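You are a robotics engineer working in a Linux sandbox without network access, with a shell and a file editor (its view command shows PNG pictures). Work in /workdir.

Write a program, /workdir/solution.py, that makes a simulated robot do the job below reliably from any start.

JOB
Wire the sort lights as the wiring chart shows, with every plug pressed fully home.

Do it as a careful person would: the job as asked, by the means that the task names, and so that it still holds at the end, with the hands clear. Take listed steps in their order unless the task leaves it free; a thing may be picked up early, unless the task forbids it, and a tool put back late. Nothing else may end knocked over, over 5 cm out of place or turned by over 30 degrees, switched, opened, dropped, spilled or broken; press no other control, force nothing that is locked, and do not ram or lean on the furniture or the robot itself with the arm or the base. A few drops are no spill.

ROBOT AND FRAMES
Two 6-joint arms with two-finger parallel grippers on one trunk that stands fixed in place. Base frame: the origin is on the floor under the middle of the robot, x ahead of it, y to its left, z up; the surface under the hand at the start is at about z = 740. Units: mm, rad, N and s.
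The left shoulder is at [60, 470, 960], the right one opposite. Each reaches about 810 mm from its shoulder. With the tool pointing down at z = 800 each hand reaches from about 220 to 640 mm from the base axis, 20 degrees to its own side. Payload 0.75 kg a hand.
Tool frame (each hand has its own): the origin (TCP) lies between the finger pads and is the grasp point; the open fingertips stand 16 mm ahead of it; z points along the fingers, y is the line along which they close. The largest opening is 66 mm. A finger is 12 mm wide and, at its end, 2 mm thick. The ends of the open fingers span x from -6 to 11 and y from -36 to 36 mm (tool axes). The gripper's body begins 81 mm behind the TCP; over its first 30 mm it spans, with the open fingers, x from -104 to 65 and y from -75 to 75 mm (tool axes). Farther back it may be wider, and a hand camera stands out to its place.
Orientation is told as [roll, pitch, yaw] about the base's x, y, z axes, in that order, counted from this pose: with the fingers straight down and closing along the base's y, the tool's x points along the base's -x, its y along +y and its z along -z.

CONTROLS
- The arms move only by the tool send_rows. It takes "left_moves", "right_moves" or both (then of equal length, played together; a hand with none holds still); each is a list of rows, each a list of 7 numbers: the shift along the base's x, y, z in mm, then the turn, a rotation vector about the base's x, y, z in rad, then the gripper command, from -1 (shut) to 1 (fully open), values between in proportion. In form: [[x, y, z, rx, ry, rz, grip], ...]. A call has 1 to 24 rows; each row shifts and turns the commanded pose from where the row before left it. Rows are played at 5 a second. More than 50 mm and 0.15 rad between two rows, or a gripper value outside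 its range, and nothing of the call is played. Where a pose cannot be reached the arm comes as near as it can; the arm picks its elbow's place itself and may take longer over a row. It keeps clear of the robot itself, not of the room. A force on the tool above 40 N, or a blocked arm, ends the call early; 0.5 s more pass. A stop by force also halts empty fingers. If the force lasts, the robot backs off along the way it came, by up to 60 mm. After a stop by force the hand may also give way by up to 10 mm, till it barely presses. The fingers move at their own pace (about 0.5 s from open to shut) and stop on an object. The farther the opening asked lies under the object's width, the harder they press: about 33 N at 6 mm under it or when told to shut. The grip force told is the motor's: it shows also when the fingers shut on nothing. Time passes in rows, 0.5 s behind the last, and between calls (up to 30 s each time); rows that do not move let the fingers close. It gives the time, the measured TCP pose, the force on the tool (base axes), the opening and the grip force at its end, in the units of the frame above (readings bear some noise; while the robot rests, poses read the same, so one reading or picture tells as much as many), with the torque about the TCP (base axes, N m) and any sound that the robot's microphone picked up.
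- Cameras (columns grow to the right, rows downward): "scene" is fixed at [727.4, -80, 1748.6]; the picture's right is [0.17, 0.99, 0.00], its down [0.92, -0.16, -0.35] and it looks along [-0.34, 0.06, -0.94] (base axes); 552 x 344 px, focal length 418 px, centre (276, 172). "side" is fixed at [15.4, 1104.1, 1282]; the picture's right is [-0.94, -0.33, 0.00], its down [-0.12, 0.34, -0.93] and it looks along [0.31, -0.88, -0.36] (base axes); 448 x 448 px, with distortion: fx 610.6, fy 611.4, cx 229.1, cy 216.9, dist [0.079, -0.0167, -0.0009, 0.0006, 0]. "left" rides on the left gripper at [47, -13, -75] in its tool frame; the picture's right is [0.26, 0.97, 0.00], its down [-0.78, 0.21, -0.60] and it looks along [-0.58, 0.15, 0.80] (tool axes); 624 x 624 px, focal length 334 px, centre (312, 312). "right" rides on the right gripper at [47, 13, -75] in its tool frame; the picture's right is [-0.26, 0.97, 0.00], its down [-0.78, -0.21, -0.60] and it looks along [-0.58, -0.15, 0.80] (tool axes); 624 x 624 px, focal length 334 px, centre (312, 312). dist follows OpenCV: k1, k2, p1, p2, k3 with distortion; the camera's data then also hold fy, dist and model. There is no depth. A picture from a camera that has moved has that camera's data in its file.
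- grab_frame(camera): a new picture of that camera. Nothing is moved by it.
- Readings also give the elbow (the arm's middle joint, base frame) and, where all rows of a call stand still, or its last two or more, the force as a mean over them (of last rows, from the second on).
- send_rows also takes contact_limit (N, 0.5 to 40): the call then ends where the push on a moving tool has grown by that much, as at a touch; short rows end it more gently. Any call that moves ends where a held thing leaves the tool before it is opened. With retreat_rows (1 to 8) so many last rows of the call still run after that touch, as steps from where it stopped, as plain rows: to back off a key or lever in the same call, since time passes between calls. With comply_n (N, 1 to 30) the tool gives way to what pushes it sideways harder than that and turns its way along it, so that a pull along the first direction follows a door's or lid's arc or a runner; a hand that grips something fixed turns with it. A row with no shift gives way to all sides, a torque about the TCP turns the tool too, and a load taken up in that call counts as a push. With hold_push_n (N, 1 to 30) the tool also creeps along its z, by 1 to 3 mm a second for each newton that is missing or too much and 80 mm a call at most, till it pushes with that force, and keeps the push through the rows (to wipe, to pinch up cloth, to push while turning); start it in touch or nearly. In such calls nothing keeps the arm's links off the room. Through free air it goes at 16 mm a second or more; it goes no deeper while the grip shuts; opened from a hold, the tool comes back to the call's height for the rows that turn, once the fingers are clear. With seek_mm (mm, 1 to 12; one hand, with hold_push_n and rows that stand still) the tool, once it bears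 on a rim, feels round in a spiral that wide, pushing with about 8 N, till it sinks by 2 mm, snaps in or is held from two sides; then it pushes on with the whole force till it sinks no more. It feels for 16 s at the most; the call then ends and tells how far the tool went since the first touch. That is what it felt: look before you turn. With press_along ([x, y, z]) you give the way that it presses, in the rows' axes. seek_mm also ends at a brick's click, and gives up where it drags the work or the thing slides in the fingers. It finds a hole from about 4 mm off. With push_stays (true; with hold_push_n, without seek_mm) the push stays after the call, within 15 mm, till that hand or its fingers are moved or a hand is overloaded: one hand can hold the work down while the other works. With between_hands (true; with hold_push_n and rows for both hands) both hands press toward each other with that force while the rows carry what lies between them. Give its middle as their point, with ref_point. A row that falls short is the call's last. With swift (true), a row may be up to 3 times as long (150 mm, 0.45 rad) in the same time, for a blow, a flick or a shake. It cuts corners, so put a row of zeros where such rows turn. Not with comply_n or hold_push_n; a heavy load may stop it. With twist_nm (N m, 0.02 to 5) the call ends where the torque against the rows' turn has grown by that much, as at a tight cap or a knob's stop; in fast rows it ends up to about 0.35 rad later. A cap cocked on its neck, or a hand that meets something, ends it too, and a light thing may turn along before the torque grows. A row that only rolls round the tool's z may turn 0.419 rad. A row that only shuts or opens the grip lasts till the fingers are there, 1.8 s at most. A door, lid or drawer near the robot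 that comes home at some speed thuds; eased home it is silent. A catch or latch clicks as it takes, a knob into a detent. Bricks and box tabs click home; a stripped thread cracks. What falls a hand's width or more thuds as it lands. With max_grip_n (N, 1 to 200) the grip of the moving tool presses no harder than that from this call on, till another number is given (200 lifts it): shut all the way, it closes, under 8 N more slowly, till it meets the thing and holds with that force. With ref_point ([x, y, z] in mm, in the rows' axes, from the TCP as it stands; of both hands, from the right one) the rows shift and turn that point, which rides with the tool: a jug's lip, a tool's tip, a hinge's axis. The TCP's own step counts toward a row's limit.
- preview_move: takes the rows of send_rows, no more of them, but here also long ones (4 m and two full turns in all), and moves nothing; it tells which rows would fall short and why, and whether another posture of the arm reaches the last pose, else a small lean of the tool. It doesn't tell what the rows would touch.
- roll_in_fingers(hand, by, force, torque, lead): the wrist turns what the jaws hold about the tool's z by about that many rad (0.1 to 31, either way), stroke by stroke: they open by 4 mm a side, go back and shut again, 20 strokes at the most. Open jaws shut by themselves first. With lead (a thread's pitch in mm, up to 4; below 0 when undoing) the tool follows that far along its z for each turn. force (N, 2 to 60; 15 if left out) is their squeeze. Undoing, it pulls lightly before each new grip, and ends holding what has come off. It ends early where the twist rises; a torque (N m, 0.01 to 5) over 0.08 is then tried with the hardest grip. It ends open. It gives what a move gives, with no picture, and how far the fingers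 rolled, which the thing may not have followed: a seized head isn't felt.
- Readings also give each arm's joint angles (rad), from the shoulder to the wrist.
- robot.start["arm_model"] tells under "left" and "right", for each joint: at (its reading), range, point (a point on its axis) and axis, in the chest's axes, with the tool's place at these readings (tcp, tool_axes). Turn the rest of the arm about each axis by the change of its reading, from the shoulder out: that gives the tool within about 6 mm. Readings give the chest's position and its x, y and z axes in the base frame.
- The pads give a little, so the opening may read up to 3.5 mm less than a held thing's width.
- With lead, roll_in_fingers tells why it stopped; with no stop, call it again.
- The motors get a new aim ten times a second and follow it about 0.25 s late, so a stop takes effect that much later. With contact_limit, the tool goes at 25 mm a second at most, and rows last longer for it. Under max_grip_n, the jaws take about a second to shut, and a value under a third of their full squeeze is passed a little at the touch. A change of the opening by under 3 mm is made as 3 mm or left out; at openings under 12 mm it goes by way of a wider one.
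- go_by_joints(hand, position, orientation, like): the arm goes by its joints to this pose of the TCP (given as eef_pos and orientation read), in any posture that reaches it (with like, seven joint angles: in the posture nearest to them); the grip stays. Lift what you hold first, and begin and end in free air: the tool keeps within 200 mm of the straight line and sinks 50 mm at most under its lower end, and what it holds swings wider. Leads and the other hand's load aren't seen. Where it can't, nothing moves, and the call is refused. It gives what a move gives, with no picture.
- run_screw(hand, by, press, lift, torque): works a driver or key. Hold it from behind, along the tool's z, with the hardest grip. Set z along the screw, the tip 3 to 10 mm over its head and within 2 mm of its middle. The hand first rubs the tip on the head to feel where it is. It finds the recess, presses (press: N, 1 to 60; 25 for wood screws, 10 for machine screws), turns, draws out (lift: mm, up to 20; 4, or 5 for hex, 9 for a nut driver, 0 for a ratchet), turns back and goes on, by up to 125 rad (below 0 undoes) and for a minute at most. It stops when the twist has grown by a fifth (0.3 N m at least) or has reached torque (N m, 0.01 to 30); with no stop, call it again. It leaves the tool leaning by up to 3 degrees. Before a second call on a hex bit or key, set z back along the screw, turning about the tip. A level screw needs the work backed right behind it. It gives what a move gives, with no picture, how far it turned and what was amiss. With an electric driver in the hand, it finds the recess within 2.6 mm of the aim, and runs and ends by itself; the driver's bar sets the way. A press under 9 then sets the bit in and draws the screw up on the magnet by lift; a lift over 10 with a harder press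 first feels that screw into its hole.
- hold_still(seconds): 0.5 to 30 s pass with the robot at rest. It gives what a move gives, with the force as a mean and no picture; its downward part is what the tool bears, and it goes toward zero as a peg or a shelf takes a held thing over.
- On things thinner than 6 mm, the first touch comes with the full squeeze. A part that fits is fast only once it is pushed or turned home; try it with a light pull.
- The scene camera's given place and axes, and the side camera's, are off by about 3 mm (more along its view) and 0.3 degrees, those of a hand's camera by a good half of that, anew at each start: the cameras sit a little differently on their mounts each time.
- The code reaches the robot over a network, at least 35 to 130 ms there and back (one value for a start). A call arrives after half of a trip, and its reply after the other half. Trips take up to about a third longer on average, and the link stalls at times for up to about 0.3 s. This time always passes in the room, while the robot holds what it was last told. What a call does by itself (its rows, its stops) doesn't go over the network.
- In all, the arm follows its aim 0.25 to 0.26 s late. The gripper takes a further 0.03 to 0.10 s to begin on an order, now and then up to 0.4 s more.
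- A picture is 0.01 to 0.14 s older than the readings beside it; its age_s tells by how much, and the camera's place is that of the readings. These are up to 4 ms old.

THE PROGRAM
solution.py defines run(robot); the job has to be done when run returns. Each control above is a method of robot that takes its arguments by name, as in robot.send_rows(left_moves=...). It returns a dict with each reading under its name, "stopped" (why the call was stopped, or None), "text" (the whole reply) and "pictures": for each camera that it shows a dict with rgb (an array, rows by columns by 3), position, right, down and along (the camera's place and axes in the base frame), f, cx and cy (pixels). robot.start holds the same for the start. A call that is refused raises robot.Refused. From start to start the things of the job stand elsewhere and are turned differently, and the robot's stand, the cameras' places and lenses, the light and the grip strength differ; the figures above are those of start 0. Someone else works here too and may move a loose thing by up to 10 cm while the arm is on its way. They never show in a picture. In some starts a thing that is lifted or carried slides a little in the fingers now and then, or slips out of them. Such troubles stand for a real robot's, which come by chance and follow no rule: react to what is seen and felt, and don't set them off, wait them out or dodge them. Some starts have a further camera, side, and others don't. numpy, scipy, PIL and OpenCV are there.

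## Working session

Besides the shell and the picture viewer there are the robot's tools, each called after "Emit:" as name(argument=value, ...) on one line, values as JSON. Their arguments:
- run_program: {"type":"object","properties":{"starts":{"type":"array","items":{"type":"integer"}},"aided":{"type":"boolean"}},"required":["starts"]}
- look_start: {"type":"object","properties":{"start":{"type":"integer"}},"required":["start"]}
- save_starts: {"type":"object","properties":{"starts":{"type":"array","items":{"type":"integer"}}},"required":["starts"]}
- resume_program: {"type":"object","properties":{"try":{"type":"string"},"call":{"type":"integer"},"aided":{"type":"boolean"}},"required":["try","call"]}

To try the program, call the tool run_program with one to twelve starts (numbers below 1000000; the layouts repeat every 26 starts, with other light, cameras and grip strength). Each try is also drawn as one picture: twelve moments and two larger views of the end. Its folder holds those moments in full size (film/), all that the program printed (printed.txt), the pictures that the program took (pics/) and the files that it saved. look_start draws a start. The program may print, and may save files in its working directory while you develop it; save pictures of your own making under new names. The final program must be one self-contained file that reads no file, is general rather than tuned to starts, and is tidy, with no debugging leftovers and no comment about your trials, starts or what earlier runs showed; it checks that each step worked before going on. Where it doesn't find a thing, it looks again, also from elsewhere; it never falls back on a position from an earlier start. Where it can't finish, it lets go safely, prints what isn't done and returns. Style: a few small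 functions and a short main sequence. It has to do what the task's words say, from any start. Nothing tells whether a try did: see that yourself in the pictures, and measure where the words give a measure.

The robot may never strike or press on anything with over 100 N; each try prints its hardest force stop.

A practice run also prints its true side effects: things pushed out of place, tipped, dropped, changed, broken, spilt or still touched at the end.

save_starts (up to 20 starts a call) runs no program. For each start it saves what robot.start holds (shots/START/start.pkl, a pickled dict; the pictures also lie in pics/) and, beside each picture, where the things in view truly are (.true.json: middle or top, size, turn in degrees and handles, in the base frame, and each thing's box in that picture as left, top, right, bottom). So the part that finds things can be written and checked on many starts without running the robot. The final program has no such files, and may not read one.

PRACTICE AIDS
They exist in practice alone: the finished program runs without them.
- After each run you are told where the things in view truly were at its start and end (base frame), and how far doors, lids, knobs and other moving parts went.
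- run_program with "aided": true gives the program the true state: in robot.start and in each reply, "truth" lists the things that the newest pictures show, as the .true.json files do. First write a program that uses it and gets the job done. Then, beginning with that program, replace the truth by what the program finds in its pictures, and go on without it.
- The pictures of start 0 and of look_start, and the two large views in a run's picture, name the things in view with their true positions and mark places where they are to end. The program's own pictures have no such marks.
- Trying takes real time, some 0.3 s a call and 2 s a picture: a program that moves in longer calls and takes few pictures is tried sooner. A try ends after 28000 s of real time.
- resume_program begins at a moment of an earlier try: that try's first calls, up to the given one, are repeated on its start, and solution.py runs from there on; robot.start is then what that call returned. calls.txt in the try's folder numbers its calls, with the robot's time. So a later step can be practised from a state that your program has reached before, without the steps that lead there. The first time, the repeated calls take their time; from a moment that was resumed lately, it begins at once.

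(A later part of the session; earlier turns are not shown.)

```bash
cd /workdir && cat dev/w_job.py
```

```text
from w_cell import *

# ---------------------------------------------------------------------------------------------------------------------
# Finding the plug that is to be seated next

# Where a lead's loose plug is looked for: distance before the row, aside from the seated one, and least merit.
SEARCH = ((100, 0, 1.5), (110, 120, 1.5), (110, -120, 1.5), (210, 0, 0.5), (70, 50, 0.5), (70, -50, 0.5),
          (130, 190, 0), (130, -190, 0))


def measured(cell, seen):
    """The full pose of a spotted plug, from a closer look if need be; None if it is no plug."""
    plug = fit_lying([seen.view], seen)
    if plug.score < 0.6 or np.linalg.norm(plug.middle() - plug.view.place) > 330:
        again = [each for each in cell.look_for_plugs(patch(seen.middle(), 40, 40), 210)
                 if each.kind == seen.kind and same_place(each, seen, 20)]
        plug = max((fit_lying([each.view], each) for each in again), key=SCORE, default=None)
    if plug is None or plug.score < 0.45:
        cell.loose = apart_from(cell.loose, [seen], 8)
        return None
    return plug


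def fellows(cell, plug):
    """The other loose plugs of the same kind."""
    return [other for other in apart_from(cell.loose, [plug]) if other.kind == plug.kind]


def cord_end(cell, plug):
    """Where a plug's cord is seen to lead: 1 onto the units, -1 to another loose plug, 0 out of sight."""
    path = trace_cord(plug.view, plug)
    for other in fellows(cell, plug):
        near = np.linalg.norm(plug.view.on_plane(path, BENCH + 7) - other.middle(), axis=1) < 8
        if near.argmax() > max(25, len(path) - 9):
            return -1
    return int(plug.view.on_plane(path, TOP)[:, 0].max() > cell.survey.state[0] + FRONT + 4)


def partner_of(cell, plug):
    """The loose plug that lies abreast of this one, and so most likely belongs to its lead; or None."""
    def mismatch(other):
        along, aside, _ = (other.middle() - plug.middle()) @ plug.level_axes()
        return abs(along) + 0.2 * abs(aside) + 100 * np.linalg.norm(other.axes[:2, 0] - plug.axes[:2, 0])

    return min((other for other in fellows(cell, plug) if mismatch(other) < 70), key=mismatch, default=None)


def find_lead(cell, kind, names):
    """The plugs of the loose lead of this kind that lies nearest to these sockets."""
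    def remoteness(plug):
        doubtful = plug.view is not None and plug.score < 1.05  # cords that lie side by side may look like a plug
        return abs(plug.middle()[1] - y) + 500 * doubtful

    def known():
        return sorted((plug for plug in cell.loose if plug.kind == kind), key=remoteness)

    y = np.mean([cell.socket(name)[1] for name in names])
    half_done = sum(KINDS[name] == kind for name in cell.seated) % 2
    for attempt in range(7):
        if not known() or attempt == 3:
            cell.sweep()
            continue
        nearest = known()[0]
        middle = (nearest.middle() + (partner_of(cell, nearest) or nearest).middle()) / 2
        points = np.vstack([patch(middle - 40 * X, 70, 70), patch(nearest.middle(), 25, 25)])
        found = cell.look_for_plugs(points, 230 + 25 * (attempt % 4))
        cell.loose = [plug for plug in cell.loose if not (half_done and plug in found and cord_end(cell, plug) > 0)]
        left = known()
        if left and left[0] in found:
            plugs = [measured(cell, plug) for plug in left if plug in found and same_place(plug, left[0], 75)]
            if any(plugs):
                return [plug for plug in plugs if plug]
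    raise Lost(f'no {kind} lead is found')


def in_disorder(cell):
    """Whether more link plugs have come or gone than the lead in work accounts for."""
    now, before = ([plug for plug in plugs if plug.kind == 'link'] for plugs in (cell.loose, cell.untouched))
    return len(apart_from(now, before) + apart_from(before, now)) > 2


def find_free_end(cell, kind, name):
    """The loose plug of the lead that sits in this socket; among leads that have moved, only a plain case counts."""
    def merit(plug):
        if kind != 'link':
            return 2 + plug.score
        expected = same_place(plug, cell.expected, 30) and plug.axes[:, 0] @ cell.expected.axes[:, 0] > 0.7
        unmoved, paired = any(same_place(plug, old, 8) for old in cell.untouched), partner_of(cell, plug) is not None
        return 2 * cord_end(cell, plug) - plug.axes[0, 0] + 2 * expected - 4 * unmoved - paired

    likely, y = cell.expected.middle() + 15 * X, cell.socket(name)[1]
    elsewhere = [(cell.bench(before, y + aside), least) for before, aside, least in SEARCH]
    for middle, least in ((likely, 1.5), *elsewhere, (likely, -0.9)):
        found = [plug for plug in cell.look_for_plugs(patch(middle, 90, 100), 270, 0.2 * X - Z)
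                 if plug.kind == kind and np.linalg.norm(plug.middle() - cell.socket(name)) < 340]
        least = 2.4 if in_disorder(cell) else least
        LOG('  merits', *[(round(merit(plug), 1), cord_end(cell, plug)) for plug in found], 'least', least)  # DEV
        for seen in sorted((plug for plug in found if merit(plug) > least), key=merit, reverse=True):
            plug = measured(cell, seen)
            if plug:
                cell.expected = plug
                return [plug]
    raise Lost(f'the other end of the lead in {name} is not found')


# ---------------------------------------------------------------------------------------------------------------------
# Planning a grasp, and the way from it to a socket

GRIP_BACK, GRIP_AHEAD = 20.0, 8.5  # the grip lies so far behind the body's front face, and so far ahead of the TCP
HOVER = 24.0  # height of the tip over a socket while the plug is measured
CORD_ASIDE = 60.0  # the cord of a plug that is held upright hangs so far to its side
UPRIGHT = np.c_[-Z, -Y, -X]  # the axes of a seated plug
TURNS = {'link': (0, 180), 'scanner': (0, 180), 'power': (0, -30, 30, -60, 60)}  # degrees at which a plug goes in
Grasp = namedtuple('Grasp', 'cost plug arm lean cant pose posture')


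def held_pose(kind, lean, by_faces=False):
    """A plug in the fingers, leaning from their line toward the camera (degrees), held by its sides or its faces."""
    along = rot(np.radians(lean) * Y) @ Z
    wide = np.cross(along, -Y) if by_faces else -Y
    return Plug(kind, GRIP_AHEAD * Z + GRIP_BACK * along, np.c_[along, wide, np.cross(along, wide)])


def edgewise(held):
    """Whether the fingers hold a plug by its broad faces."""
    return abs(held.axes[1, 1]) < 0.7


def crooked(arm, held):
    """Whether the fingers have caught a plug by its corners."""
    return arm.opening > BODY[held.kind][1] - 0.2


def holds(arm):
    """Whether the shut fingers still have their plug."""
    return arm.opening > 9


def tool_for(held, place, axes):
    """The tool pose that puts a held plug at this place, with these axes."""
    R = axes @ held.axes.T
    return place - R @ held.place, R


def drawn_back(pose, back, up=0):
    """A tool pose moved back along the fingers, and up."""
    p, R = pose
    return p - back * R[:, 2] + up * Z, R


def grasp_pose(plug, lean, skew, cant=0):
    """The tool pose for taking a lying plug, turned from its line by skew and from level by cant (degrees)."""
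    along = rot(np.radians(skew) * Z) @ plug.axes[:, 0]
    across = rot(np.radians(cant) * along) @ unit(np.cross(Z, along))
    place = plug.at(-GRIP_BACK * X) + GRIP_BACK * along
    return tool_for(held_pose(plug.kind, lean), place, np.c_[along, across, np.cross(along, across)])


def roll_of(plug):
    """How far a lying plug is rolled about its line (degrees); a twisted cord may keep it from lying flat."""
    return np.degrees(np.arctan2(plug.axes[2, 1], plug.axes[2, 2]))


def cornerwise(plug, cant):
    """How likely fingers that are canted by so many degrees are to catch a plug by its corners."""
    return ramp(abs((roll_of(plug) - cant + 45) % 90 - 45), 9, 17)


def seated_pose(cell, name, turn):
    """Place and axes of a plug that is home in this socket, turned by so many degrees."""
    return cell.socket(name), rot((cell.survey.state[3] + np.radians(turn)) * Z) @ UPRIGHT


def free_room(cell, places):
    """How far these places are from the other loose plugs and from the cords behind them."""
    clutter = np.array([other.at(-back * X) for other in cell.untouched for back in range(0, 181, 30)] + [9999 * X])
    return min(np.linalg.norm((clutter - place)[:, :2], axis=1).min() for place in places)


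def dragged(cell, landing, name, share):
    """The place on the bench that lies this share of the way from a landing place to a socket."""
    return landing + share * (cell.socket(name) - landing) * (X + Y)


def landing_place(cell, first, second):
    """A free place for the lead's other plug to come down, and to be dragged a little toward the first socket."""
    def merit(landing):
        places = [dragged(cell, landing, first, share) for share in (0, 0.25, 0.45)]
        y = places[1][1]
        astray, inward = abs(y - a - np.clip(b - a, -100, 100) / 2), max(0, 110 - y * np.sign(b))
        return min(free_room(cell, places), 75) - 0.25 * astray - 0.5 * inward

    a, b = cell.socket(first)[1], cell.socket(second)[1]
    return max((cell.bench(235, y) for y in cell.before_row(a + np.arange(-150, 151, 10))), key=merit)


def lifting(arm, held, pose, whole):
    """The poses that raise a plug from the bench, or its whole lead."""
    p, R = pose
    ways = (-10 * R[:, 2], 0), (30 * unit(shoulder(arm.sign) - p), 1)
    poses = [[(p + 60 * Z + way * (X + Y), rot(yaw * Z) @ R, cost + 4 * abs(yaw))
              for way, cost in ways for yaw in (0, -0.3, 0.3)]]
    if whole:
        poses.append([(np.r_[(p - back * R @ held.axes[:, 0])[:2], 1000], rot(angle * R[:, 1]) @ R,
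                       abs(back - 40) / 40 + abs(angle - 0.25)) for back in (0, 40, 90) for angle in (-0.3, 0.25, 0.6)])
    return poses


def trailing(arm, start, end):
    """The poses that let a hanging plug down from above a place, and trail its cord toward the end pose."""
    p, R = end
    stages = (start + 290 * Z, 1), (start + 240 * Z, 1), ((start + p) / 2 * (X + Y) + 10 * X + 940 * Z, 2)
    return [[(place - 50 * pitch * X, rot(yaw * Z) @ rot(pitch * Y) @ R, weight * (pitch + abs(yaw)))
             for pitch in (0, 0.35, 0.7) for yaw in (0, 0.5 * arm.sign)] for place, weight in stages]


def entries(cell, arm, held, names):
    """Cost, socket and turn of the ways in which this hand can push its plug home."""
    for name, turn in itertools.product(names, TURNS[held.kind]):
        home = tool_for(held, *seated_pose(cell, name, turn))
        strains = [strain(q) for q in arm.postures(*home) if roomy(q)]
        if strains and cell.clearance(*home) > (3.5 if edgewise(held) else 2):
            outer = abs(cell.socket(name)[1]) > min(abs(cell.socket(other)[1]) for other in names)
            yield 1.5 * min(strains) + 2 * (1 - unit(home[1][:2, 2])[0]) + 1.5 * outer, name, turn


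def plan_carry(cell, arm, held, pose, names, start=None):
    """Postures, socket, turn and landing place of the best way from the pose of a grasp to above a socket; or None."""
    def way(between):
        poses = lifting(arm, held, pose, whole) + between + [[(*hover, 0)]]
        return route(arm, [[(*pose, 0)]] + poses) if start is None else route(arm, poses, start)

    def way_with_cord_at(side):
        cost, keys = way(trailing(arm, landing - side * arm.sign * CORD_ASIDE * Y, hover))
        roll = (keys[3] - keys[2])[[3, 5]].sum() if keys else 0  # the cord falls to the side to which the hand rolls
        return cost + 9 * (roll * side < 0), keys

    whole = len(names) == 2
    for _, name, turn in sorted(entries(cell, arm, held, names)):
        hover = drawn_back(tool_for(held, *seated_pose(cell, name, turn)), 0, HOVER + SHELL[held.kind][0])
        landing = landing_place(cell, name, *set(names) - {name}) if whole else None
        _, keys = min(map(way_with_cord_at, (1, -1)), key=COST) if whole else way([])
        if keys:
            return keys, name, turn, landing
    return None


def crowding(plug):
    """How much of other leads lies where the fingers have to go."""
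    clutter = np.maximum.reduce([lead_mask(plug.view, kind) for kind in BODY])
    beside = [(a - GRIP_BACK, k * (BODY[plug.kind][1] / 2 + b), -4)
              for a in range(-9, 10, 3) for b in (6, 8, 10, 12) for k in (1, -1)]
    return float(sample(clutter, plug.view.project(plug.at(np.array(beside)))).mean())


def grasps(cell, plug, arm, cant=0):
    """Every way for this arm to take a plug; ways that have failed cost more."""
    crowd, earlier = 12 * crowding(plug), [old for old in cell.tried if same_place(old.plug, plug, 12)]
    for lean, skew in itertools.product(range(44, 125, 4), (0, -12, 12)):
        pose = grasp_pose(plug, lean, skew, cant)
        near = drawn_back(pose, 32, 6)
        room = min(cell.clearance(*drawn_back(pose, 0, abs(cant) / 5)), cell.clearance(*near))
        failed = sum(2 + 2 * (old.arm is arm and abs(lean - old.lean) < 7) for old in earlier)
        cost = crowd + failed + abs(skew) / 3 + abs(cant) / 15 + ((lean - 56) / 10) ** 2 + 3 * ramp(room, 15, 3)
        for q in arm.postures(*pose) if room > 3 else []:
            if roomy(q) and arm.straight(q, *near):
                yield Grasp(cost + strain(q), plug, arm, lean, cant, pose, q)


def plan_grasp(cell, plugs, names):
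    """The grasp that leads best to one of the sockets or, failing that, lets the plug be laid elsewhere."""
    options = []
    for plug, arm in itertools.product(plugs, cell.arms):
        for grasp in grasps(cell, plug, arm):
            held = held_pose(plug.kind, grasp.lean)
            options.append((grasp.cost + 12, grasp, None))
            options += [(grasp.cost + cost, grasp, held) for cost, *_ in sorted(entries(cell, arm, held, names))[:1]]
    for _, grasp, held in sorted(options, key=COST):
        if held is None or plan_carry(cell, grasp.arm, held, grasp.pose, names):
            return grasp
    raise Trouble('no hand can take the plug')


# ---------------------------------------------------------------------------------------------------------------------
# Taking a plug up, and laying it down

def found_again(view, plug):
    """The plug as a near view shows it, which may be some way from where it was expected."""
    found, span = fit_lying([plug.view, view], plug), np.arange(-60, 60, 1.5)
    if found.score < 0.62:
        spotted = spot_plugs(view, plug.kind, plug.middle()[0] + span, plug.middle()[1] + span)
        found = max([found] + [fit_lying([view], seen) for seen in spotted if same_place(seen, plug, 22)], key=SCORE)
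    KEEP('near', view, plug=found, before=plug)  # DEV
    LOG('near', found.score, found.middle(), describe(found), 'was', plug.middle(), describe(plug))  # DEV
    if found.score < 0.45 or not same_place(found, plug, 22) or unit(found.axes[:2, 0]) @ unit(plug.axes[:2, 0]) < 0.93:
        raise Trouble('the plug is not where it was seen')
    return found
< truncated lines 298-531 >
...     except Trouble:
            if not holds(arm) or depth_in(arm, held, socket) < 2:
                raise
            return  # the plug sticks in the hole
    raise Trouble(f'the plug does not find the socket {name}')


def let_go(arm, kind):
    """Ease off, open the fingers a little and draw them back."""
    if arm.aim is not None:
        arm.push(0 * Z, 0)
    arm.set_opening(BODY[kind][1] + 13)
    arm.back_off(50, 14)


def standing(cell, view, name):
    """The plug that stands in a socket and how high it is above home; None if there is none."""
    kind, (socket, axes) = KINDS[name], socket_in_view(cell, view, name)
    plug = fit_near(view, Plug(kind, socket + 2 * Z, axes), np.array([6, 0.8, 0.6, 0.05, 0.05, 0.03]),
                    [(sink, 0, 0, 0, 0, 0) for sink in (2, -2, -6)])
    filled = sample(lead_mask(view, kind), view.project(plug.middle() + CORNERS * [4, 3, 9])).mean()
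    KEEP('stand', view, plug=plug)  # DEV
    LOG('standing', name, plug.score, filled, plug.place - socket, np.degrees(turn_of(axes.T @ plug.axes)))  # DEV
    plug.place[2] = max(plug.place[2], socket[2])
    return (plug, plug.place[2] - socket[2]) if filled + plug.score > 0.85 else (None, np.inf)


def press_back(arm, plug, gap, R):
    """Push on a standing plug's back with a fingertip on either side of its cord, and rock it till it snaps."""
    def height():
        p, A = arm.pose()
        return (p + A @ FINGER_CORNER - back)[2] + gap

    def press(force, aside=0 * X):
        if height() < -5:
            raise Trouble('the fingers have slid off the plug')
        arm.push(FINGER_CORNER, force, aside)

    back = plug.at(-BODY[plug.kind][0] * X)
    arm.line(back + 7 * Z - R @ (FINGER_CORNER + 25 * Z), R, 12)
    arm.line(back + 7 * Z - R @ FINGER_CORNER, R, 8)
    arm.settle(FINGER_CORNER, back + 3 * Z, R, 0.9)
    arm.set_opening(8)
    arm.nudge(FINGER_CORNER, back - Z, R)
    for force in (7, 13, 18, 22, 24, 26, 28, 30, 31):
        before = height()
        press(force)
        LOG('  back', force, arm.pose()[0] + arm.pose()[1] @ FINGER_CORNER - back, arm.reply[arm.side + '_force'], arm.opening, arm.snapped)  # DEV
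        if (arm.snapped and force > 22 or arm.force > 32) and before - height() < 0.4:
            break
    for size, way in itertools.product((6, 10), (Y, -Y, X, -X)):
        snapped = arm.snapped
        press(force - 2 * (arm.force > 32), size * way * (not snapped))
        LOG('  rock', size * way, arm.pose()[0] + arm.pose()[1] @ FINGER_CORNER - back, arm.reply[arm.side + '_force'], arm.opening, arm.snapped)  # DEV
        if snapped:
            return


def still_standing(cell, view, name):
    """The plug in a socket and its gap; a socket that looks empty from farther away too is noted as such."""
    cell.home.discard(name)
    plug, gap = standing(cell, view, name)
    if plug:
        return plug, gap
    if standing(cell, cell.picture(come_before(cell, name, 100)[0]), name)[0]:
        raise Trouble(f'the plug in {name} is hidden from near by')
    del cell.seated[name]
    raise Trouble(f'the plug has not stayed in {name}')


def press_home(cell, arm, name):
    """With the open hand just before a socket: press its plug till it has been heard to snap and is seen to be home."""
    (plug, gap), R = still_standing(cell, cell.picture(arm), name), arm.pose()[1]
    for presses in range(1, 5):
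        CHECK(cell, 'back', arm=arm, plug=plug, name=name)  # DEV
        try:
            press_back(arm, plug, gap, R)
        except Trouble as trouble:
            print(f'pressing in {name}: {trouble}')
            LOG('TROUBLE in press', trouble)  # DEV
        cell.seated[name] = arm.snapped
        let_go(arm, plug.kind)
        plug, gap = still_standing(cell, cell.picture(arm), name)
        if arm.snapped and gap < HOME_GAP + 0.7 * presses:
            cell.home.add(name)
            return


def draw_free(cell, arm):
    """Raise a lead gently till it hangs clear of all others; tells whether it has come free."""
    p, R = arm.pose()
    for pitch, yaw in itertools.product((0, -0.25, -0.5, -1, 0.5), (0, 0.6, -0.6)):
        top = cell.bench(200, p[1]) + 470 * Z, rot(yaw * arm.sign * Z) @ rot(pitch * Y) @ R
        path = arm.straight(arm.q, *top)
        if path and all(map(roomy, path)) and path[-1][2] > 0.92:
            LOG('DRAW', pitch, yaw, path[-1])  # DEV
            return arm.creep(*top)
    LOG('DRAW impossible', p, arm.q)  # DEV
    return False


def seat(cell, arm, held, names, anchor):
    """Bring the held plug to one of these sockets and press it home, or at least lay it where that can be done.

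    anchor is the socket in which the lead's other plug sits, if any.
    """
    origin = arm.pose()
    try:
        plan = None if crooked(arm, held) else plan_carry(cell, arm, held, origin, names, arm.q)
        if plan is None:
            raise Trouble('this hand cannot bring the plug to its socket as it holds it')
        keys, name, turn, landing = plan
        LOG('CARRY', name, turn, landing, 'Q' if edgewise(held) else '')  # DEV
        if not anchor:
            cell.expected = cell.lying(held.kind, 165, dragged(cell, landing, name, 0.25)[1], 180)
        for q in keys[1:]:
            aloft = not anchor and q is keys[3] and draw_free(cell, arm)
            aloft and KEEP('dbg', View(arm.robot.grab_frame(camera='scene')['pictures']['scene']))  # DEV
            arm.travel(cell.way(arm, q, 15, 120 if aloft else 30 if anchor and q is keys[-1] else 0))
        insert(cell, arm, held, name, turn)
    except Trouble:
        LOG('TROUBLE holding', __import__('sys').exc_info()[1], arm.opening)  # DEV
        if holds(arm):
            lay_down(cell, arm, held, names, anchor, origin)
        elif not anchor:
            cell.loose = [plug for plug in cell.loose if plug.kind != held.kind]
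        raise
    cell.seated[name], cell.in_doubt = arm.snapped, None
    let_go(arm, held.kind)
    press_home(cell, arm, name)
    LOG('SEATED', name, arm.reply['time_s'], *['PROUD'] * (name not in cell.home))  # DEV


def come_before(cell, name, distance):
    """Bring an open hand so far before a seated plug; gives the arm and the turn with which it would hold the plug."""
    held, opening = held_pose(KINDS[name], 56), BODY[KINDS[name]][1] + 13
    options = [(cost, turn, arm) for arm in cell.arms for cost, _, turn in entries(cell, arm, held, [name])]
    _, turn, arm = min(options, key=COST, default=(0, 0, cell.arms[int(cell.socket(name)[1] < 0)]))
    postures = arm.postures(*drawn_back(tool_for(held, *seated_pose(cell, name, turn)), distance, 14))
    if not postures:
        raise Trouble(f'no hand reaches {name}')
    cell.go(arm, min(postures, key=lambda q: strain(q) + 0.2 * np.abs(q - arm.q).sum()))
    if abs(arm.opening - opening) > 5:
        arm.set_opening(opening)
    return arm, turn


def pull_out(cell, arm, held, name, p, R):
    """Take the plug in a socket with the tool in this pose, and pull till it is out."""
    arm.line(p - 16 * R[:, 2], R, 8)
    arm.settle(0 * Z, p - 12 * R[:, 2], R, 1.0, 4)
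    arm.line(p, R, 4)
    arm.set_opening(0)
    if not holds(arm):
        del cell.seated[name]
        raise Trouble(f'no plug stands in {name}')
    for force, way in zip(range(6, 39, 2), itertools.cycle((Y, X, -Y, -X))):
        with contextlib.suppress(Trouble):  # the call may be stopped as the plug gives
            arm.push(held.tip(), -force, 3 * way * (force > 20))
        LOG('  pull', force, arm.pose()[0] - p, arm.reply[arm.side + '_force'], arm.opening)  # DEV
        if not holds(arm) or arm.opening > np.hypot(*BODY[held.kind][1:]):
            raise Trouble('the fingers do not hold the plug')
        if arm.pose()[0][2] > p[2] + SHELL[held.kind][0]:
            del cell.seated[name]
            return
    raise Trouble('the plug does not come out')


# ---------------------------------------------------------------------------------------------------------------------
# The job

CHART = [  # the wiring chart: the kind of each lead, and its two sockets
    ('link', 'B OUT', 'C IN'), ('link', 'C OUT', 'D IN'), ('link', 'D OUT', 'BUZZER IN'), ('link', 'A OUT', 'B IN'),
    ('link', 'CONTROLLER OUT', 'A IN'), ('scanner', 'SCANNER DATA', 'CONTROLLER DATA'),
    ('power', 'POWER DC', 'CONTROLLER DC')]
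KINDS = {name: kind for kind, *names in CHART for name in names}


def progress(cell, names):
    """Those of a lead's sockets that are still empty, and the one that is not."""
    waiting = [name for name in names if name not in cell.seated]
    return waiting, next((name for name in names if name in cell.seated), None)


def plug_in(cell, kind, names, anchor):
    """Find a plug for one of these sockets, take it and seat it."""
    grasp = plan_grasp(cell, find_free_end(cell, kind, anchor) if anchor else find_lead(cell, kind, names), names)
    plug = grasp.plug
    LOG('PLAN', names, grasp.arm.side, grasp.lean, plug.middle(), describe(plug), plug.score, crowding(plug), grasp.posture, grasp.cost)  # DEV
    cell.untouched = apart_from(cell.loose, [plug] if anchor else [plug, partner_of(cell, plug) or plug])
    held = pick(cell, grasp, names)
    cell.loose = list(cell.untouched)
    seat(cell, grasp.arm, held, names, anchor)


def plug_anew(cell, name):
    """Pull a seated plug out and seat it again; that also lays its lead's other plug afresh, if this is loose."""
    LOG('ANEW', name)  # DEV
    arm, turn = come_before(cell, name, 50)
    view, held = cell.picture(arm), held_pose(KINDS[name], 56)
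    still_standing(cell, view, name)
    pull_out(cell, arm, held, name, *tool_for(held, *socket_in_view(cell, view, name, turn)))
    cell.untouched = list(cell.loose)
    seat(cell, arm, held, *progress(cell, next(names for _, *names in CHART if name in names)))


def press_again(cell, name, gap):
    """Go back to a plug that was seen with this gap and press it home; if it will not go, plug it in anew."""
    LOG('AGAIN', name)  # DEV
    arm, _ = come_before(cell, name, 50)
    arm.snapped = cell.seated[name] and min(gap, standing(cell, cell.picture(arm), name)[1]) < 2.5
    press_home(cell, arm, name)
    if name not in cell.home:
        plug_anew(cell, name)


def work_free(cell, arm):
    """Lift a hand gently. While a cord holds it back: give the cord slack, turn the hand another way, and try again."""
    arm.bend_elbow()
    p, R = arm.pose()
    loops = [np.mean([cell.socket(name)[1] for name in names]) for _, *names in CHART if not progress(cell, names)[0]]
    toward = np.clip(min((y - p[1] for y in loops), key=abs, default=0), -100, 100)
    slack, heading = cell.bench(75, p[1] + toward) + 85 * Z, np.degrees(np.arctan2(-R[0, 1], R[1, 1]))
    for yaw, tilt in ((0, 0), (70, 0), (0, 30), (-70, 0), (0, -30), (90, 30), (0, 0), (-90, 30), (0, 0)):
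        p, R = arm.pose()
        if arm.creep(p + (parking_place(arm.sign) - p) * [0.3, 0.3, 1], R):
            arm.hindered = False
            return
        KEEP('dbg', cell.picture(arm))  # DEV
        arm.creep((arm.pose()[0] + slack) / 2, R)
        arm.creep(slack, tool_axes(heading + yaw, tilt))
    raise Caught(f'something holds the {arm.side} hand fast')


def recover(cell, task, trouble):
    """Say what went wrong, open the hand that was at work and lift it clear."""
    print(f'{task}: {trouble}')
    LOG('TROUBLE', trouble)  # DEV
    for arm in cell.busy:
        try:
            arm.set_opening(max(arm.opening, 32))
            if arm.pose()[0][2] < 900:
                arm.back_off(35, 40)
        except Trouble as further:
            print(f'lifting the {arm.side} hand: {further}')
        if arm.hindered:
            LOG('WORK FREE', arm.side)  # DEV
            work_free(cell, arm)


def take_stock(cell):
    """Look whether a socket that was worked at in vain holds a plug all the same, and press that home."""
    name, cell.in_doubt = cell.in_doubt, None
    try:
        plug, gap = standing(cell, cell.picture(come_before(cell, name, 100)[0]), name)
        LOG('STOCK', name, gap)  # DEV
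        if plug:
            cell.seated[name] = False
            press_again(cell, name, gap)
    except MISHAPS as trouble:
        recover(cell, name, trouble)


def survey_bench(cell):
    """Learn the errors of the arms, and where the leads lie."""
    for step in (cell.calibrate, cell.sweep):
        for _ in range(3):
            try:
                step()
                break
            except MISHAPS as trouble:
                recover(cell, 'looking over the bench', trouble)


def connect(cell, kind, names):
    """Put the two plugs of one lead into these sockets."""
    failures = 0
    for _ in range(24):
        if cell.in_doubt:
            take_stock(cell)
        waiting, anchor = progress(cell, names)
        if not waiting:
            return
        CHECK(cell, 'step')  # DEV
        try:
            if anchor and failures >= 7:
                failures = 0
                plug_anew(cell, anchor)
            else:
                plug_in(cell, kind, waiting, anchor)
            failures = 0
        except MISHAPS as trouble:
            failures += 7 if isinstance(trouble, Lost) else 1
            recover(cell, ' - '.join(names), trouble)
            if isinstance(trouble, Lost) and not anchor:
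                return


def check_row(cell):
    """Look along the seated plugs, and see to those that are not home."""
    view, faced = None, np.inf
    for name in sorted(cell.seated, key=SOCKETS.get):
        box = cell.socket(name) + 15 * Z + CORNERS * [7, 9, 15]
        try:
            if abs(SOCKETS[name] - faced) > 60 or sample(view.free, view.project(box)).min() < 1:
                view, faced = cell.picture(come_before(cell, name, 100)[0]), SOCKETS[name]
            _, gap = standing(cell, view, name)
            if gap > HOME_GAP or name not in cell.home:
                press_again(cell, name, gap)
        except MISHAPS as trouble:
            recover(cell, name, trouble)


def wire(cell):
    """Connect all leads, and go over them again while a plug is not home."""
    for _ in range(3):
        for kind, *names in CHART:
            connect(cell, kind, names)
        CHECK(cell, 'final')  # DEV
        check_row(cell)
        if len(cell.home) == len(SOCKETS):
            return


def finish(cell):
    """Take both hands clear, and say what is not done."""
    for arm in cell.arms:
        try:
            if arm.hindered:
                work_free(cell, arm)
            cell.park(arm)
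        except (Trouble, Caught) as trouble:
            print(f'parking the {arm.side} arm: {trouble}')
    missing = ', '.join(name for name in SOCKETS if name not in cell.home)
    print(f'Not done: no plug is home in {missing}.' if missing else 'All leads are wired and their plugs are home.')


def run(robot):
    cell = Cell(robot)
    try:
        survey_bench(cell)
        wire(cell)
    except Caught as trouble:
        print(f'The job is left: {trouble}.')
    finish(cell)
```

```bash
cd /workdir && cat dev/w_arm.py
```

```text
"""Wire the sort lights: put the seven leads into the sockets that the chart names, and press every plug home.

The arms are soft and their readings are off, so the program first learns their errors from pictures of the row of
units, and refines them with every later picture. For each socket it then finds a plug by its colour and outline,
takes it by its sides, measures it in the fingers, feels it into the hole and presses on its back till it snaps.
At the end it looks at every plug again. Units are mm, rad and N, unless degrees are named.
"""
import contextlib
import copy
import itertools
from collections import namedtuple
from operator import attrgetter, itemgetter

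import cv2
import numpy as np
from scipy.ndimage import map_coordinates
from scipy.spatial.transform import Rotation
from devlog import *  # DEV

X, Y, Z = np.eye(3)
CORNERS = np.array(list(itertools.product((-1, 1), repeat=3)), float)
COST, SCORE = itemgetter(0), attrgetter('score')


class Trouble(Exception):
    """A step did not work, and has to be made anew."""


class Lost(Trouble):
    """A plug is found nowhere on the open bench."""


class Caught(Exception):
    """A hand cannot be got free without force, so that the job has to be left."""


MISHAPS = Trouble, ValueError, IndexError, cv2.error  # the last three come of a picture that makes no sense


def rot(vector):
    return cv2.Rodrigues(np.asarray(vector, float))[0]


def turn_of(R):
    return Rotation.from_matrix(R).as_rotvec()


def unit(vector):
    return vector / np.linalg.norm(vector)


def ramp(value, low, high):
    """0 at low, 1 at high, and in proportion between them."""
    return np.clip((value - low) / (high - low), 0, 1)


def slopes(function, x, step):
    """A function's value at x, and its Jacobian there."""
    base, steps = function(x), np.broadcast_to(step, len(x))
    return base, np.transpose([(function(x + h * e) - base) / h for e, h in zip(np.eye(len(x)), steps)])


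# ---------------------------------------------------------------------------------------------------------------------
# The arms

DOWN = np.diag([-1.0, 1.0, -1.0])
UPPER_ARM, FOREARM, HAND = np.array([59.55, 0.0, 300.0]), 300.0, 199.7
LIMITS = np.array([[-3.05, -1.81, 0.04, -3.05, -1.83, -3.05], [3.05, 1.22, 3.10, 3.05, 2.19, 3.05]])
STIFFNESS = np.array([175, 200, 300, 40, 80, 16.0])  # N m per rad
LEAD_LOW = np.array([-0.002, -0.044, -0.012, -0.004, -0.002, -0.005])  # aim less angle, while a joint turns back
LEAD_HIGH = np.array([0.002, -0.006, 0.003, 0.003, 0.006, 0.003])  # the same, while it turns on


def tool_axes(yaw=0.0, tilt=0.0, roll=0.0):
    """Fingers down, leant forward by tilt, turned by yaw and rolled about themselves (degrees)."""
    yaw, tilt, roll = np.radians([yaw, tilt, roll])
    return rot(yaw * Z) @ rot(-tilt * Y) @ DOWN @ rot(roll * Z)


def shoulder(sign):
    return np.array([60.0, -470.0 * sign, 960.0])


def parking_place(sign):
    return np.array([360.0, -440.0 * sign, 1010.0])


def forward(sign, q):
    """Tool place, tool axes and Jacobian of an arm; sign is -1 for the left one."""
    R, at, axes, points = np.eye(3), shoulder(sign), [], []
    links = 0 * Z, UPPER_ARM, FOREARM * Z, 0 * Z, 0 * Z, HAND * Z
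    for angle, axis, link in zip(q, (sign * Z, Y, Y, sign * Z, Y, sign * Z), links):
        axes.append(R @ axis)
        points.append(at)
        R = R @ rot(axis * angle)
        at = at + R @ link
    return at, R, np.vstack([np.cross(axes, at - np.array(points)).T, np.transpose(axes)])


def inverse(sign, p, R):
    """The two elbow-up postures for a tool pose, or none if it is out of reach."""
    wrist = p - HAND * R[:, 2] - shoulder(sign)
    upper, reach = np.linalg.norm(UPPER_ARM), np.linalg.norm(wrist)
    bend = (reach ** 2 - upper ** 2 - FOREARM ** 2) / (2 * upper * FOREARM)
    if abs(bend) > 0.985:
        return []
    bend, slant, heading = np.arccos(bend), np.arctan2(UPPER_ARM[0], UPPER_ARM[2]), np.arctan2(wrist[1], wrist[0])
    lift = np.arctan2(np.hypot(wrist[0], wrist[1]), wrist[2])
    lift = lift - np.arctan2(FOREARM * np.sin(bend), upper + FOREARM * np.cos(bend)) - slant
    M = (rot(heading * Z) @ rot((lift + bend + slant) * Y)).T @ R
    return [np.array([sign * heading, lift, bend + slant, sign * np.arctan2(k * M[1, 2], k * M[0, 2]),
                      k * np.arccos(np.clip(M[2, 2], -1, 1)), sign * np.arctan2(k * M[2, 1], -k * M[2, 0])])
            for k in (1, -1)]


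class Arm:
    """An arm that is moved in true coordinates; its soft joints are led by what their friction and weight take."""

    def __init__(self, robot, side):
        self.robot, self.side, self.sign = robot, side, -1 if side == 'left' else 1
        self.offsets, self.shift = np.zeros(6), np.zeros(3)
        self.grip, self.aim, self.snapped, self.hindered = 1.0, None, False, False
        self.take(robot.start)

    def take(self, reply):
        """Note the readings of a reply, and whether a plug was heard to snap in."""
        self.reply = reply
        self.q = np.delete(reply[self.side + '_joint angles'], 2)
        self.opening, self.force = reply[self.side + '_opening'], np.linalg.norm(reply[self.side + '_force'])
        sounds = [line for line in reply.get('text', '').split('\n') if line.startswith('heard')]
        [LOG('HEARD', line) for line in sounds]  # DEV
        self.snapped |= any('snap' in sound or 'click' in sound for sound in sounds)

    def hindrance(self, why):
        """Note that the arm was kept from its aim, and give the trouble to raise."""
        self.aim, self.hindered = None, True
        return Trouble(why)

    def forward(self, q):
        p, R, J = forward(self.sign, q + self.offsets)
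        return p + self.shift, R, J

    def pose(self):
        p, R, _ = self.forward(self.q)
        return p + self.reply[self.side + '_eef_pos'] - forward(self.sign, self.q)[0], R

    def distance_to(self, q):
        return np.linalg.norm(self.pose()[0] - self.forward(q)[0])

    def postures(self, p, R):
        found = [q - self.offsets for q in inverse(self.sign, p - self.shift, R)]
        return [q for q in found if np.all((q > LIMITS[0] + 0.04) & (q < LIMITS[1] - 0.04))]

    def solve(self, p, R, near):
        return min(self.postures(p, R), key=lambda q: np.abs(q - near).sum(), default=None)

    def straight(self, q, p, R, step=25.0):
        """Postures along a straight line from posture q to a pose; None if the wrist would have to flip."""
        a, A, _ = self.forward(q)
        shift, turn, path = p - a, turn_of(R @ A.T), [q]
        count = int(max(np.linalg.norm(shift) / step, np.linalg.norm(turn) / 0.1)) + 1
        for t in np.arange(1, count + 1) / count:
            path.append(self.solve(a + t * shift, rot(t * turn) @ A, path[-1]))
            if path[-1] is None or np.abs(path[-1] - path[-2]).max() > 0.6:
                return None
        return path[1:]

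    def swing(self, q, goal, hump=0.0):
        """Postures that turn the wrist's joints evenly while the tool goes straight, or over a hump, to the goal."""
        a, b, path = self.forward(q)[0], self.forward(goal)[0], []
        count = int(max(np.linalg.norm(b - a) / 28, np.abs(goal - q).max() / 0.13)) + 1
        for t in np.arange(1, count + 1) / count:
            between, wanted = q + t * (goal - q), a + t * (b - a) + hump * np.sin(np.pi * t) * Z
            for _ in range(3):
                p, _, J = self.forward(between)
                between[:3] += np.linalg.solve(J[:3, :3].T @ J[:3, :3] + 3000 * np.eye(3), J[:3, :3].T @ (wanted - p))
                between[2] = max(between[2], min(0.8, q[2], goal[2]), 0.5)
            path.append(between)
        return path[:-1] + [goal]

    def jump(self, q):
        """Go to a posture by the joints; False if the robot refuses."""
        aim = q + np.where(q > self.q, LEAD_HIGH, LEAD_LOW)
        p, R, _ = forward(self.sign, aim)
        try:
            self.take(self.robot.go_by_joints(hand=self.side, position=p.tolist(), like=np.insert(aim, 2, 0).tolist(),
                                              orientation=Rotation.from_matrix(R @ DOWN).as_euler('xyz').tolist()))
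        except self.robot.Refused:
            LOG('REFUSED', self.side, self.q, q, self.forward(q)[0], __import__('sys').exc_info()[1])  # DEV
            return False
        LOG('jump', self.side, self.forward(q)[0], q, self.q - q, self.reply['time_s'])  # DEV
        if self.reply['stopped']:
            raise self.hindrance(self.reply['stopped'])
        self.aim = aim
        return True

    def bend_elbow(self):
        """An elbow that was drawn straight may lock: raise the arm, stretch it, and fold it on the way down."""
        for _ in range(3):
            if self.q[2] > 0.25:
                return
            for lift, bend in ((0.2, 1.0), (0.5, 0.35), (0.7, 0.5), (0.4, 1.2)):
                with contextlib.suppress(Trouble):
                    self.jump(np.array([self.q[0], lift, bend, 0, 1.2, self.q[5]]))

    def send(self, rows, **options):
        moves = {self.side + '_moves': [[*map(float, row), self.grip] for row in rows]}
        try:
            self.take(self.robot.send_rows(**moves, **options))
        except self.robot.Refused as refusal:
            self.aim = None
            raise Trouble(str(refusal)) from refusal
        if self.reply['stopped']:
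            raise self.hindrance(self.reply['stopped'])

    def play(self, aims):
        """Send the rows that lead the joints' aim through these angles."""
        poses, rows = [forward(self.sign, q) for q in [self.aim, *aims]], []
        for (a, A, _), (b, B, _) in zip(poses, poses[1:]):
            row = np.r_[b - a, turn_of(B @ A.T)]
            parts = int(max(np.linalg.norm(row[:3]) / 49, np.linalg.norm(row[3:]) / 0.148)) + 1
            rows += [row / parts] * parts
        for i in range(0, len(rows), 24):
            self.send(rows[i:i + 24])
        self.aim = aims[-1]

    def guess_aim(self):
        if self.aim is None:
            self.aim = self.q + (LEAD_LOW + LEAD_HIGH) / 2

    def follow(self, path):
        """Go through these postures by rows; the aim is forgotten if the arm ends far from the last."""
        self.guess_aim()
        aims, lead = [], np.clip(self.aim - self.q, LEAD_LOW, LEAD_HIGH)
        for a, b in zip([self.q, *path], path):
            lead = np.where(b - a > 2e-4, LEAD_HIGH, np.where(b - a < -2e-4, LEAD_LOW, lead))
            aims.append(b + lead)
        self.play(aims)
        if self.distance_to(path[-1]) > 11:
            self.aim = None
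        LOG('follow', self.side, len(path), self.forward(path[-1])[0], path[-1], self.q - path[-1], self.reply['time_s'])  # DEV

    def travel(self, path):
        """Go along a path in free air; by the joints, piece by piece, where the wrist is nearly straight."""
        bends = np.array([self.q, *path])[:, 4]
        if self.aim is not None and (bends.min() > 0.25 or bends.max() < -0.25):
            self.follow(path)
        else:
            for piece in np.array_split(np.array(path), len(path) // 7 + 1):
                if not self.jump(piece[-1]):
                    self.follow(piece)
        if self.aim is None or np.abs(self.q - path[-1]).max() > 0.25:
            self.jump(path[-1])
        if self.distance_to(path[-1]) > 30:
            raise self.hindrance('the arm has not arrived')

    def line(self, p, R, step=20.0):
        """Go straight to a pose, in rows of about this length."""
        path = self.straight(self.q, p, R, step)
        if path is None:
            raise Trouble('the hand has no straight way')
        if self.aim is not None or not self.jump(path[-1]):
            self.follow(path)
        if self.aim is None:
            raise self.hindrance('the arm has not arrived')

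    def back_off(self, back, up):
        """Draw the hand upward and, as far as its reach allows, back along its fingers, whatever it was last told."""
        p, R = self.pose()
        shifts = [up * Z - share * back * R[:, 2] for share in (1, 0.6, 0.3, 0)]
        shift = next((shift for shift in shifts if any(q[2] > 0.5 for q in self.postures(p + shift, R))), shifts[-1])
        self.aim = None
        self.send([np.r_[shift, 0 * Z] / 3] * 3)

    def creep(self, p, R):
        """Go slowly toward a pose, but not against a resistance; tells whether the way was free."""
        a, A = self.pose()
        self.aim = None
        try:
            self.send([np.r_[p - a, turn_of(R @ A.T)] / 24] * 24, contact_limit=22)
        except Trouble:
            LOG('  creep stopped', p, self.pose()[0], self.reply[self.side + '_force'], self.reply['stopped'])  # DEV
            return False
        LOG('  creep', p, self.pose()[0], self.q, self.reply[self.side + '_force'], self.reply['time_s'])  # DEV
        return True

    def set_opening(self, opening):
        self.grip = float(np.clip(opening / 33 - 1, -1, 1))
        self.send([np.zeros(6)])

    def nudge(self, point, goal, R):
        """One small correction that brings a point (in tool axes) to the goal; it stirs only joints that need it."""
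        a, A = self.pose()
        J, weight = self.forward(self.q)[2], np.array([1, 1, 0.5, 60, 60, 60])
        J[:3] += np.cross(J[3:].T, A @ point).T
        J, error = J * weight[:, None], np.r_[goal - a - A @ point, turn_of(R @ A.T)] * weight
        need, lead = np.linalg.solve(J.T @ J + 300 * np.eye(6), J.T @ error), self.aim - self.q
        lead = np.where(need > 0, np.clip(lead, LEAD_HIGH - 0.002, LEAD_HIGH + 0.012),
                        np.clip(lead, LEAD_LOW - 0.012, LEAD_LOW + 0.002))
        stirred = np.abs(need) > [0.0007, 0.002, 0.002, 0.003, 0.002, 0.004]
        self.play([np.where(stirred, self.q + need + lead, self.aim + 0.5 * need)])

    def settle(self, point, goal, R, within, tries=8):
        """Correct till a point (in tool axes) is this near to the goal, seen from above."""
        for _ in range(tries):
            a, A = self.pose()
            error = a + A @ point - goal
            LOG('  settle', error)  # DEV
            if np.linalg.norm(error[:2]) < within and error[2] < 1.5:
                return
            self.nudge(point, goal + np.clip(error[2], -2, 0) * Z, R)

    def push(self, point, force, aside=0 * X):
        """Bear down, or pull up, with this force at a point (in tool axes), and lean aside with that one."""
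        self.guess_aim()
        _, R, J = self.forward(self.q)
        way, load = np.linalg.lstsq(J, np.r_[-Z, 0 * Z], rcond=1e-4)[0] * np.sign(force), aside - force * Z
        lead = (LEAD_LOW + LEAD_HIGH) / 2 + (LEAD_HIGH - LEAD_LOW) / 2 * np.tanh(way / 5e-4)
        aim = self.q + lead + J.T @ np.r_[load, np.cross(R @ point, load)] / 1000 / STIFFNESS
        self.play([(self.aim + aim) / 2, aim])
```

```bash
cd /workdir && sed -n 296,535p dev/w_job.py
```

```text
        raise Trouble('the plug is not where it was seen')
    return found


def hemmed_in(cell, plug):
    """Whether a plug lies among the cords that hang from the units."""
    beside = np.array([(a, BODY[plug.kind][1] / 2 + b, 0) for a in range(-17, 8, 2) for b in (4, 6, 8, 10)])
    sides = plug.middle() + np.array([beside, beside * [1, -1, 1]]) @ plug.level_axes().T
    cords = sample(lead_mask(plug.view, 'link'), plug.view.project(sides)).mean(1).max()
    return cell.survey.state[0] - plug.middle()[0] < 80 and cords > 0.15


def come_near(cell, grasp, names):
    """Look at the plug from just above it, and amend the grasp by what that shows."""
    def cost(other):
        by_faces = plug.kind != 'power' and abs(np.sin(np.radians(roll_of(plug) - other.cant))) > 0.75
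        useless = not any(entries(cell, arm, held_pose(plug.kind, other.lean, by_faces), names))
        return other.cost + abs(other.lean - grasp.lean) / 5 + 5 * useless + 10 * cornerwise(plug, other.cant)

    arm, opening = grasp.arm, BODY[grasp.plug.kind][1] + 18
    near = arm.solve(*drawn_back(grasp.pose, 32, 6), grasp.posture)
    high = arm.solve(*drawn_back(grasp.pose, 50, 45), grasp.posture)
    if high is None or not roomy(high) or np.abs(high - near).max() > 1:
        high = near - [0, 0.08, 0, 0, 0, 0]
    cell.go(arm, high)
    arm.grip = opening / 33 - 1
    arm.travel(arm.swing(arm.q, near))
    if abs(arm.opening - opening) > 4:
        arm.set_opening(opening)
    plug = found_again(cell.picture(arm), grasp.plug)
    if len(names) == 1 and hemmed_in(cell, plug) and apart_from([plug], [old.plug for old in cell.tried[-6:]], 25):
        raise Lost('the plug lies among the cords of other leads')
    cants = [cant for cant in range(-42, 43, 7) if cant == 0 or cornerwise(plug, cant) < cornerwise(plug, 0)]
    options = [other for cant in cants for other in grasps(cell, plug, arm, cant)
               if arm.straight(arm.q, *drawn_back(other.pose, 22))]
    if not options:
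        raise Trouble('the hand cannot take the plug as it lies')
    return min(options, key=cost)


def descend(arm, p, R):
    """Bring the open fingers down round a lying plug; one that lands on something else is spread to wipe it aside."""
    floor = BENCH - 16 * R[2, 2] + 6 * abs(R[2, 0]) + (arm.opening / 2 + 2) * abs(R[2, 1])
    p = np.r_[p[:2], max(p[2], floor)]
    arm.line(p - 22 * R[:, 2], R, 8)
    arm.line(p - 12 * R[:, 2], R, 6)
    arm.settle(0 * Z, p - 9 * R[:, 2], R, 1.3, 3)
    try:
        arm.line(p - (1.5 if p[2] < floor + 1.5 else 0) * Z, R, 4)
    except Trouble as trouble:
        arm.set_opening(min(arm.opening + 30, 66))
        LOG('SPREAD', arm.opening, arm.pose()[0] - p, arm.reply[arm.side + '_force'])  # DEV
        raise Trouble('the fingers do not come down beside the plug') from trouble


def pick(cell, grasp, names):
    """Take a plug, and tell how it sits in the fingers."""
    arm, (_, width, thickness) = grasp.arm, BODY[grasp.plug.kind]
    try:
        grasp = come_near(cell, grasp, names)
    finally:
        cell.tried.append(grasp)
    LOG('CANT', grasp.cant, roll_of(grasp.plug), grasp.lean)  # DEV
    if abs(grasp.cant) > 10:
        arm.set_opening(width + 13)
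    descend(arm, *grasp.pose)
    p, R = arm.pose()
    arm.set_opening(0)
    taken = grasp.plug.carried(-R.T @ p, R.T)
    lean = np.degrees(np.arctan2(taken.axes[0, 0], taken.axes[2, 0]))
    LOG('picked', arm.opening, arm.reply[arm.side + '_grip_force'], taken.place, grasp.lean, np.degrees(np.arcsin(taken.axes[1, 0])), lean)  # DEV
    if not thickness - 3.5 < arm.opening < np.hypot(width, thickness) + 2:
        raise Trouble('the fingers do not hold the plug')
    held = held_pose(taken.kind, lean, width > thickness and arm.opening < (width + thickness) / 2 - 1.3)
    held.place = taken.place * [1, 0, 1]
    return held


def resting_places(cell, kind, names, anchor, y, far):
    """Cost and pose of the places near y where a plug could lie flat for a hand that reaches one of the sockets."""
    def takes(arm, pose):
        return any(roomy(q) and strain(q) < 2.5 for q in arm.postures(*pose)) and cell.clearance(*pose) > 8

    grips = [(arm, lean) for arm in cell.arms for lean in (48, 56, 64, 72)
             if any(entries(cell, arm, held_pose(kind, lean), names))]
    if anchor:
        spots = itertools.product((205, 175, 145), cell.before_row(y + np.arange(-180, 181, 30)), (180, 145, 215))
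    else:
        spots = itertools.product((150, 120, 90), cell.before_row(y + np.arange(-480, 481, 20)), (0, -25, 25))
    for before, across, heading in spots:
        plug = cell.lying(kind, before, across, heading)
        if not anchor or np.linalg.norm(plug.place - cell.socket(anchor)) < 250:
            doubt = np.mean([not any(takes(arm, grasp_pose(plug, lean, skew)) for arm, lean in grips)
                             for skew in (-40, -18, 0, 18, 40)])
            crowd = ramp(free_room(cell, [plug.place, plug.at(-40 * X)]), 55, 15)
            astray = abs(across - y) / 70 + abs(before - (205 if far else 145)) / 30 + 2 * abs(plug.axes[1, 0])
            failed = sum(same_place(old.plug, plug, 30) for old in cell.tried[-6:])
            yield 12 * doubt + 5 * crowd + astray + failed + np.random.rand(), plug


def resting_poses(cell, held, plug):
    """Tool poses that set a held plug down there, and their costs; one held edgewise is tipped either way by turns."""
    slants = [(pitch, 0, pitch / 20) for pitch in (0, 15, 30)]
    if edgewise(held):
        slants = [(pitch, 90 + way * tip, cost + 5 * ((way > 0) == cell.turnovers % 2))
                  for pitch, tip, cost in ((35, 65, 0), (25, 57, 0), (12, 50, 8), (12, 42, 16)) for way in (-1, 1)]
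    for pitch, roll, cost in slants:
        tipped = Plug(held.kind, plug.place, plug.axes @ rot(np.radians(pitch) * Y) @ rot(np.radians(roll) * X))
        p, R = tool_for(held, plug.place + (BENCH + 4 - tipped.lowest()) * Z, tipped.axes)
        if cell.clearance(p, R) > 2:
            yield p, R, cost


def stretching(cell, anchor, plug, p, R):
    """The poses that draw a seated lead nearly straight before its plug is laid, so that the cord's bend lies flat."""
    out = (plug.place - cell.socket(anchor)) * (X + Y)
    reaches = 295, 270, 245, np.linalg.norm(out)
    return [[(p + 50 * Z + unit(out) * reach - out, R, (295 - reach) / 20) for reach in reaches]]


def plan_rest(cell, arm, held, names, anchor, origin):
    """Pose of the plug, postures and last tool pose of the best way to lay it down; else of the way back to origin."""
    awry = anchor and (edgewise(held) or crooked(arm, held))
    y, options = np.mean([cell.socket(name)[1] for name in (*names, anchor) if name]), []
    if not anchor:
        y = np.clip(y, origin[0][1] - 80, origin[0][1] + 80)
    for cost, plug in sorted(resting_places(cell, held.kind, names, anchor, y, awry), key=COST):
        if options and cost > min(map(COST, options)):
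            break
        for p, R, more in resting_poses(cell, held, plug):
            poses = lifting(arm, held, arm.pose(), False) + (stretching(cell, anchor, plug, p, R) if awry else [])
            way, keys = route(arm, poses + [[(p + 45 * Z, R, 0)], [(p, R, 0)]], arm.q)
            if keys:
                options.append((cost + more + 0.5 * way, plug, keys[1:-1], (p, R)))
    if options:
        return min(options, key=COST)[1:]
    _, keys = route(arm, [[(*drawn_back(origin, 0, 30), 0)]], arm.q)
    return held.carried(*origin), keys[1:], drawn_back(origin, 0, 3)


def lay_down(cell, arm, held, names, anchor, origin):
    """Put the plug flat on the bench where a hand can take it to its socket; if hindered, at least off the units."""
    plug, keys, pose = plan_rest(cell, arm, held, names, anchor, origin)
    LOG('LAY DOWN', plug.middle(), describe(plug), describe(held.carried(*pose)))  # DEV
    cell.loose, cell.expected, cell.turnovers = cell.loose + [plug], plug, cell.turnovers + edgewise(held)
    try:
        for q in keys:
            arm.travel(cell.way(arm, q, 15))
        arm.line(*pose, 10)
    except Trouble:
        p, R = arm.pose()
        arm.creep(np.minimum(p, cell.bench(110, p[1]) + 50 * Z), R)
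    arm.set_opening(BODY[held.kind][1] + 14)
    arm.back_off(40, 30)
    arm.set_opening(66)


# ---------------------------------------------------------------------------------------------------------------------
# Seating a plug

FINGER_CORNER = np.array([10.0, 0.0, 16.0])  # in tool axes; it presses on a plug's back
HOME_GAP = 0.45  # the most that may be seen between a plug's body and its unit
PROBES = (  # where the tip is set down, ahead of and aside from the socket as seen, after each new picture
    ((0, 0), (-2, 0), (2, 0)), ((-1, 1.6), (1, -1.6), (-4, 0), (4, 0)), ((-1, -1.6), (1, 1.6), (0, 0), (-6, 0), (6, 0)))


def held_in_view(arm, view, held):
    """Measure the plug in the fingers, where it may have slid or turned."""
    def fit(spread, aheads, pitches):
        starts = [np.array([ahead, 0, 0, 0, pitch, 0])[order] for ahead in aheads for pitch in pitches]
        return fit_near(view, held.carried(p, R), np.array(spread)[order], starts)

    (p, R), order = arm.pose(), [0, 2, 1, 3, 5, 4] if edgewise(held) else [0, 1, 2, 3, 4, 5]
    found = fit([3, 1.5, 3, 0.02, 0.08, 0.02], [0], [-0.08, 0, 0.08])
    if found.score < 0.38:
        slid = fit([8, 1.5, 5, 0.03, 0.4, 0.03], [-7, 0, 7], [-0.35, 0, 0.35])
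        found = slid if slid.score > found.score + 0.09 else found
    expected = held.carried(p, R)  # DEV
    KEEP('held', view, plug=found, before=expected)  # DEV
    LOG('held', found.score, (found.place - expected.place) @ expected.axes, np.degrees(turn_of(expected.axes.T @ found.axes)))  # DEV
    return found.carried(-R.T @ p, R.T)


def socket_in_view(cell, view, name, turn=0):
    """Place of the socket and axes for its plug, as this picture shows them."""
    place, axes = seated_pose(cell, name, turn)
    if view.change is None:
        return place, axes
    seen_from, back = view.place + view.change[:3], rot(-view.change[3:])
    LOG('socket', name, view.place + back @ (place - seen_from) - place, np.degrees(view.change[3:]))  # DEV
    return view.place + back @ (place - seen_from), back @ axes


def depth_in(arm, held, socket):
    """How far the held plug's tip has sunk under the socket's mouth."""
    return socket[2] - held.carried(*arm.pose()).tip()[2]


def probe(arm, held, socket, goal, R):
    """Set the tip down at the goal and press; tells whether the plug has gone in."""
    tip, length = held.tip(), SHELL[held.kind][0]
    arm.line(goal + 10 * Z - R @ tip, R, 6)
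    arm.line(goal + 4 * Z - R @ tip, R, 3)
    arm.settle(tip, goal + 2 * Z, R, 0.7)
    arm.nudge(tip, goal - 2 * Z, R)
    for force, least in ((6, -3), (11, 0.14 * length), (14, 0.25 * length), (17, 0.35 * length), (19, 0)):
        arm.push(tip, force)
        p, A = arm.pose()  # DEV
        depth = depth_in(arm, held, socket)
        LOG('  probe', goal - socket, force, p + A @ tip - socket, np.degrees(turn_of(A @ R.T)), arm.reply[arm.side + '_force'], arm.snapped)  # DEV
        if arm.snapped or depth > 0.7 * length:
            break
        if depth < least:
            arm.push(tip, 0)
            return False
    return True


def insert(cell, arm, held, name, turn):
    """From above the socket: line the plug up and feel it into the hole."""
    CHECK(cell, 'hover', arm=arm, held=held, name=name, turn=turn)  # DEV
    arm.snapped, cell.in_doubt = False, name
    for offsets in PROBES:
        view = cell.picture(arm)
        held = held_in_view(arm, view, held)
        socket, axes = socket_in_view(cell, view, name, turn)
        home, R = tool_for(held, socket, axes)
        if held.score < 0.2 or cell.clearance(home, R) < 0:
            raise Trouble('the plug sits badly in the fingers')
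        ahead = unit(R[:, 2] * (X + Y))
        try:
            for forth, aside in offsets:
                if probe(arm, held, socket, socket + forth * ahead + aside * np.cross(Z, ahead), R):
                    return
            arm.line(home + (HOVER + SHELL[held.kind][0]) * Z, R, 8)
        except Trouble:
            if not holds(arm) or depth_in(arm, held, socket) < 2:
                raise
            return  # the plug sticks in the hole
    raise Trouble(f'the plug does not find the socket {name}')
```

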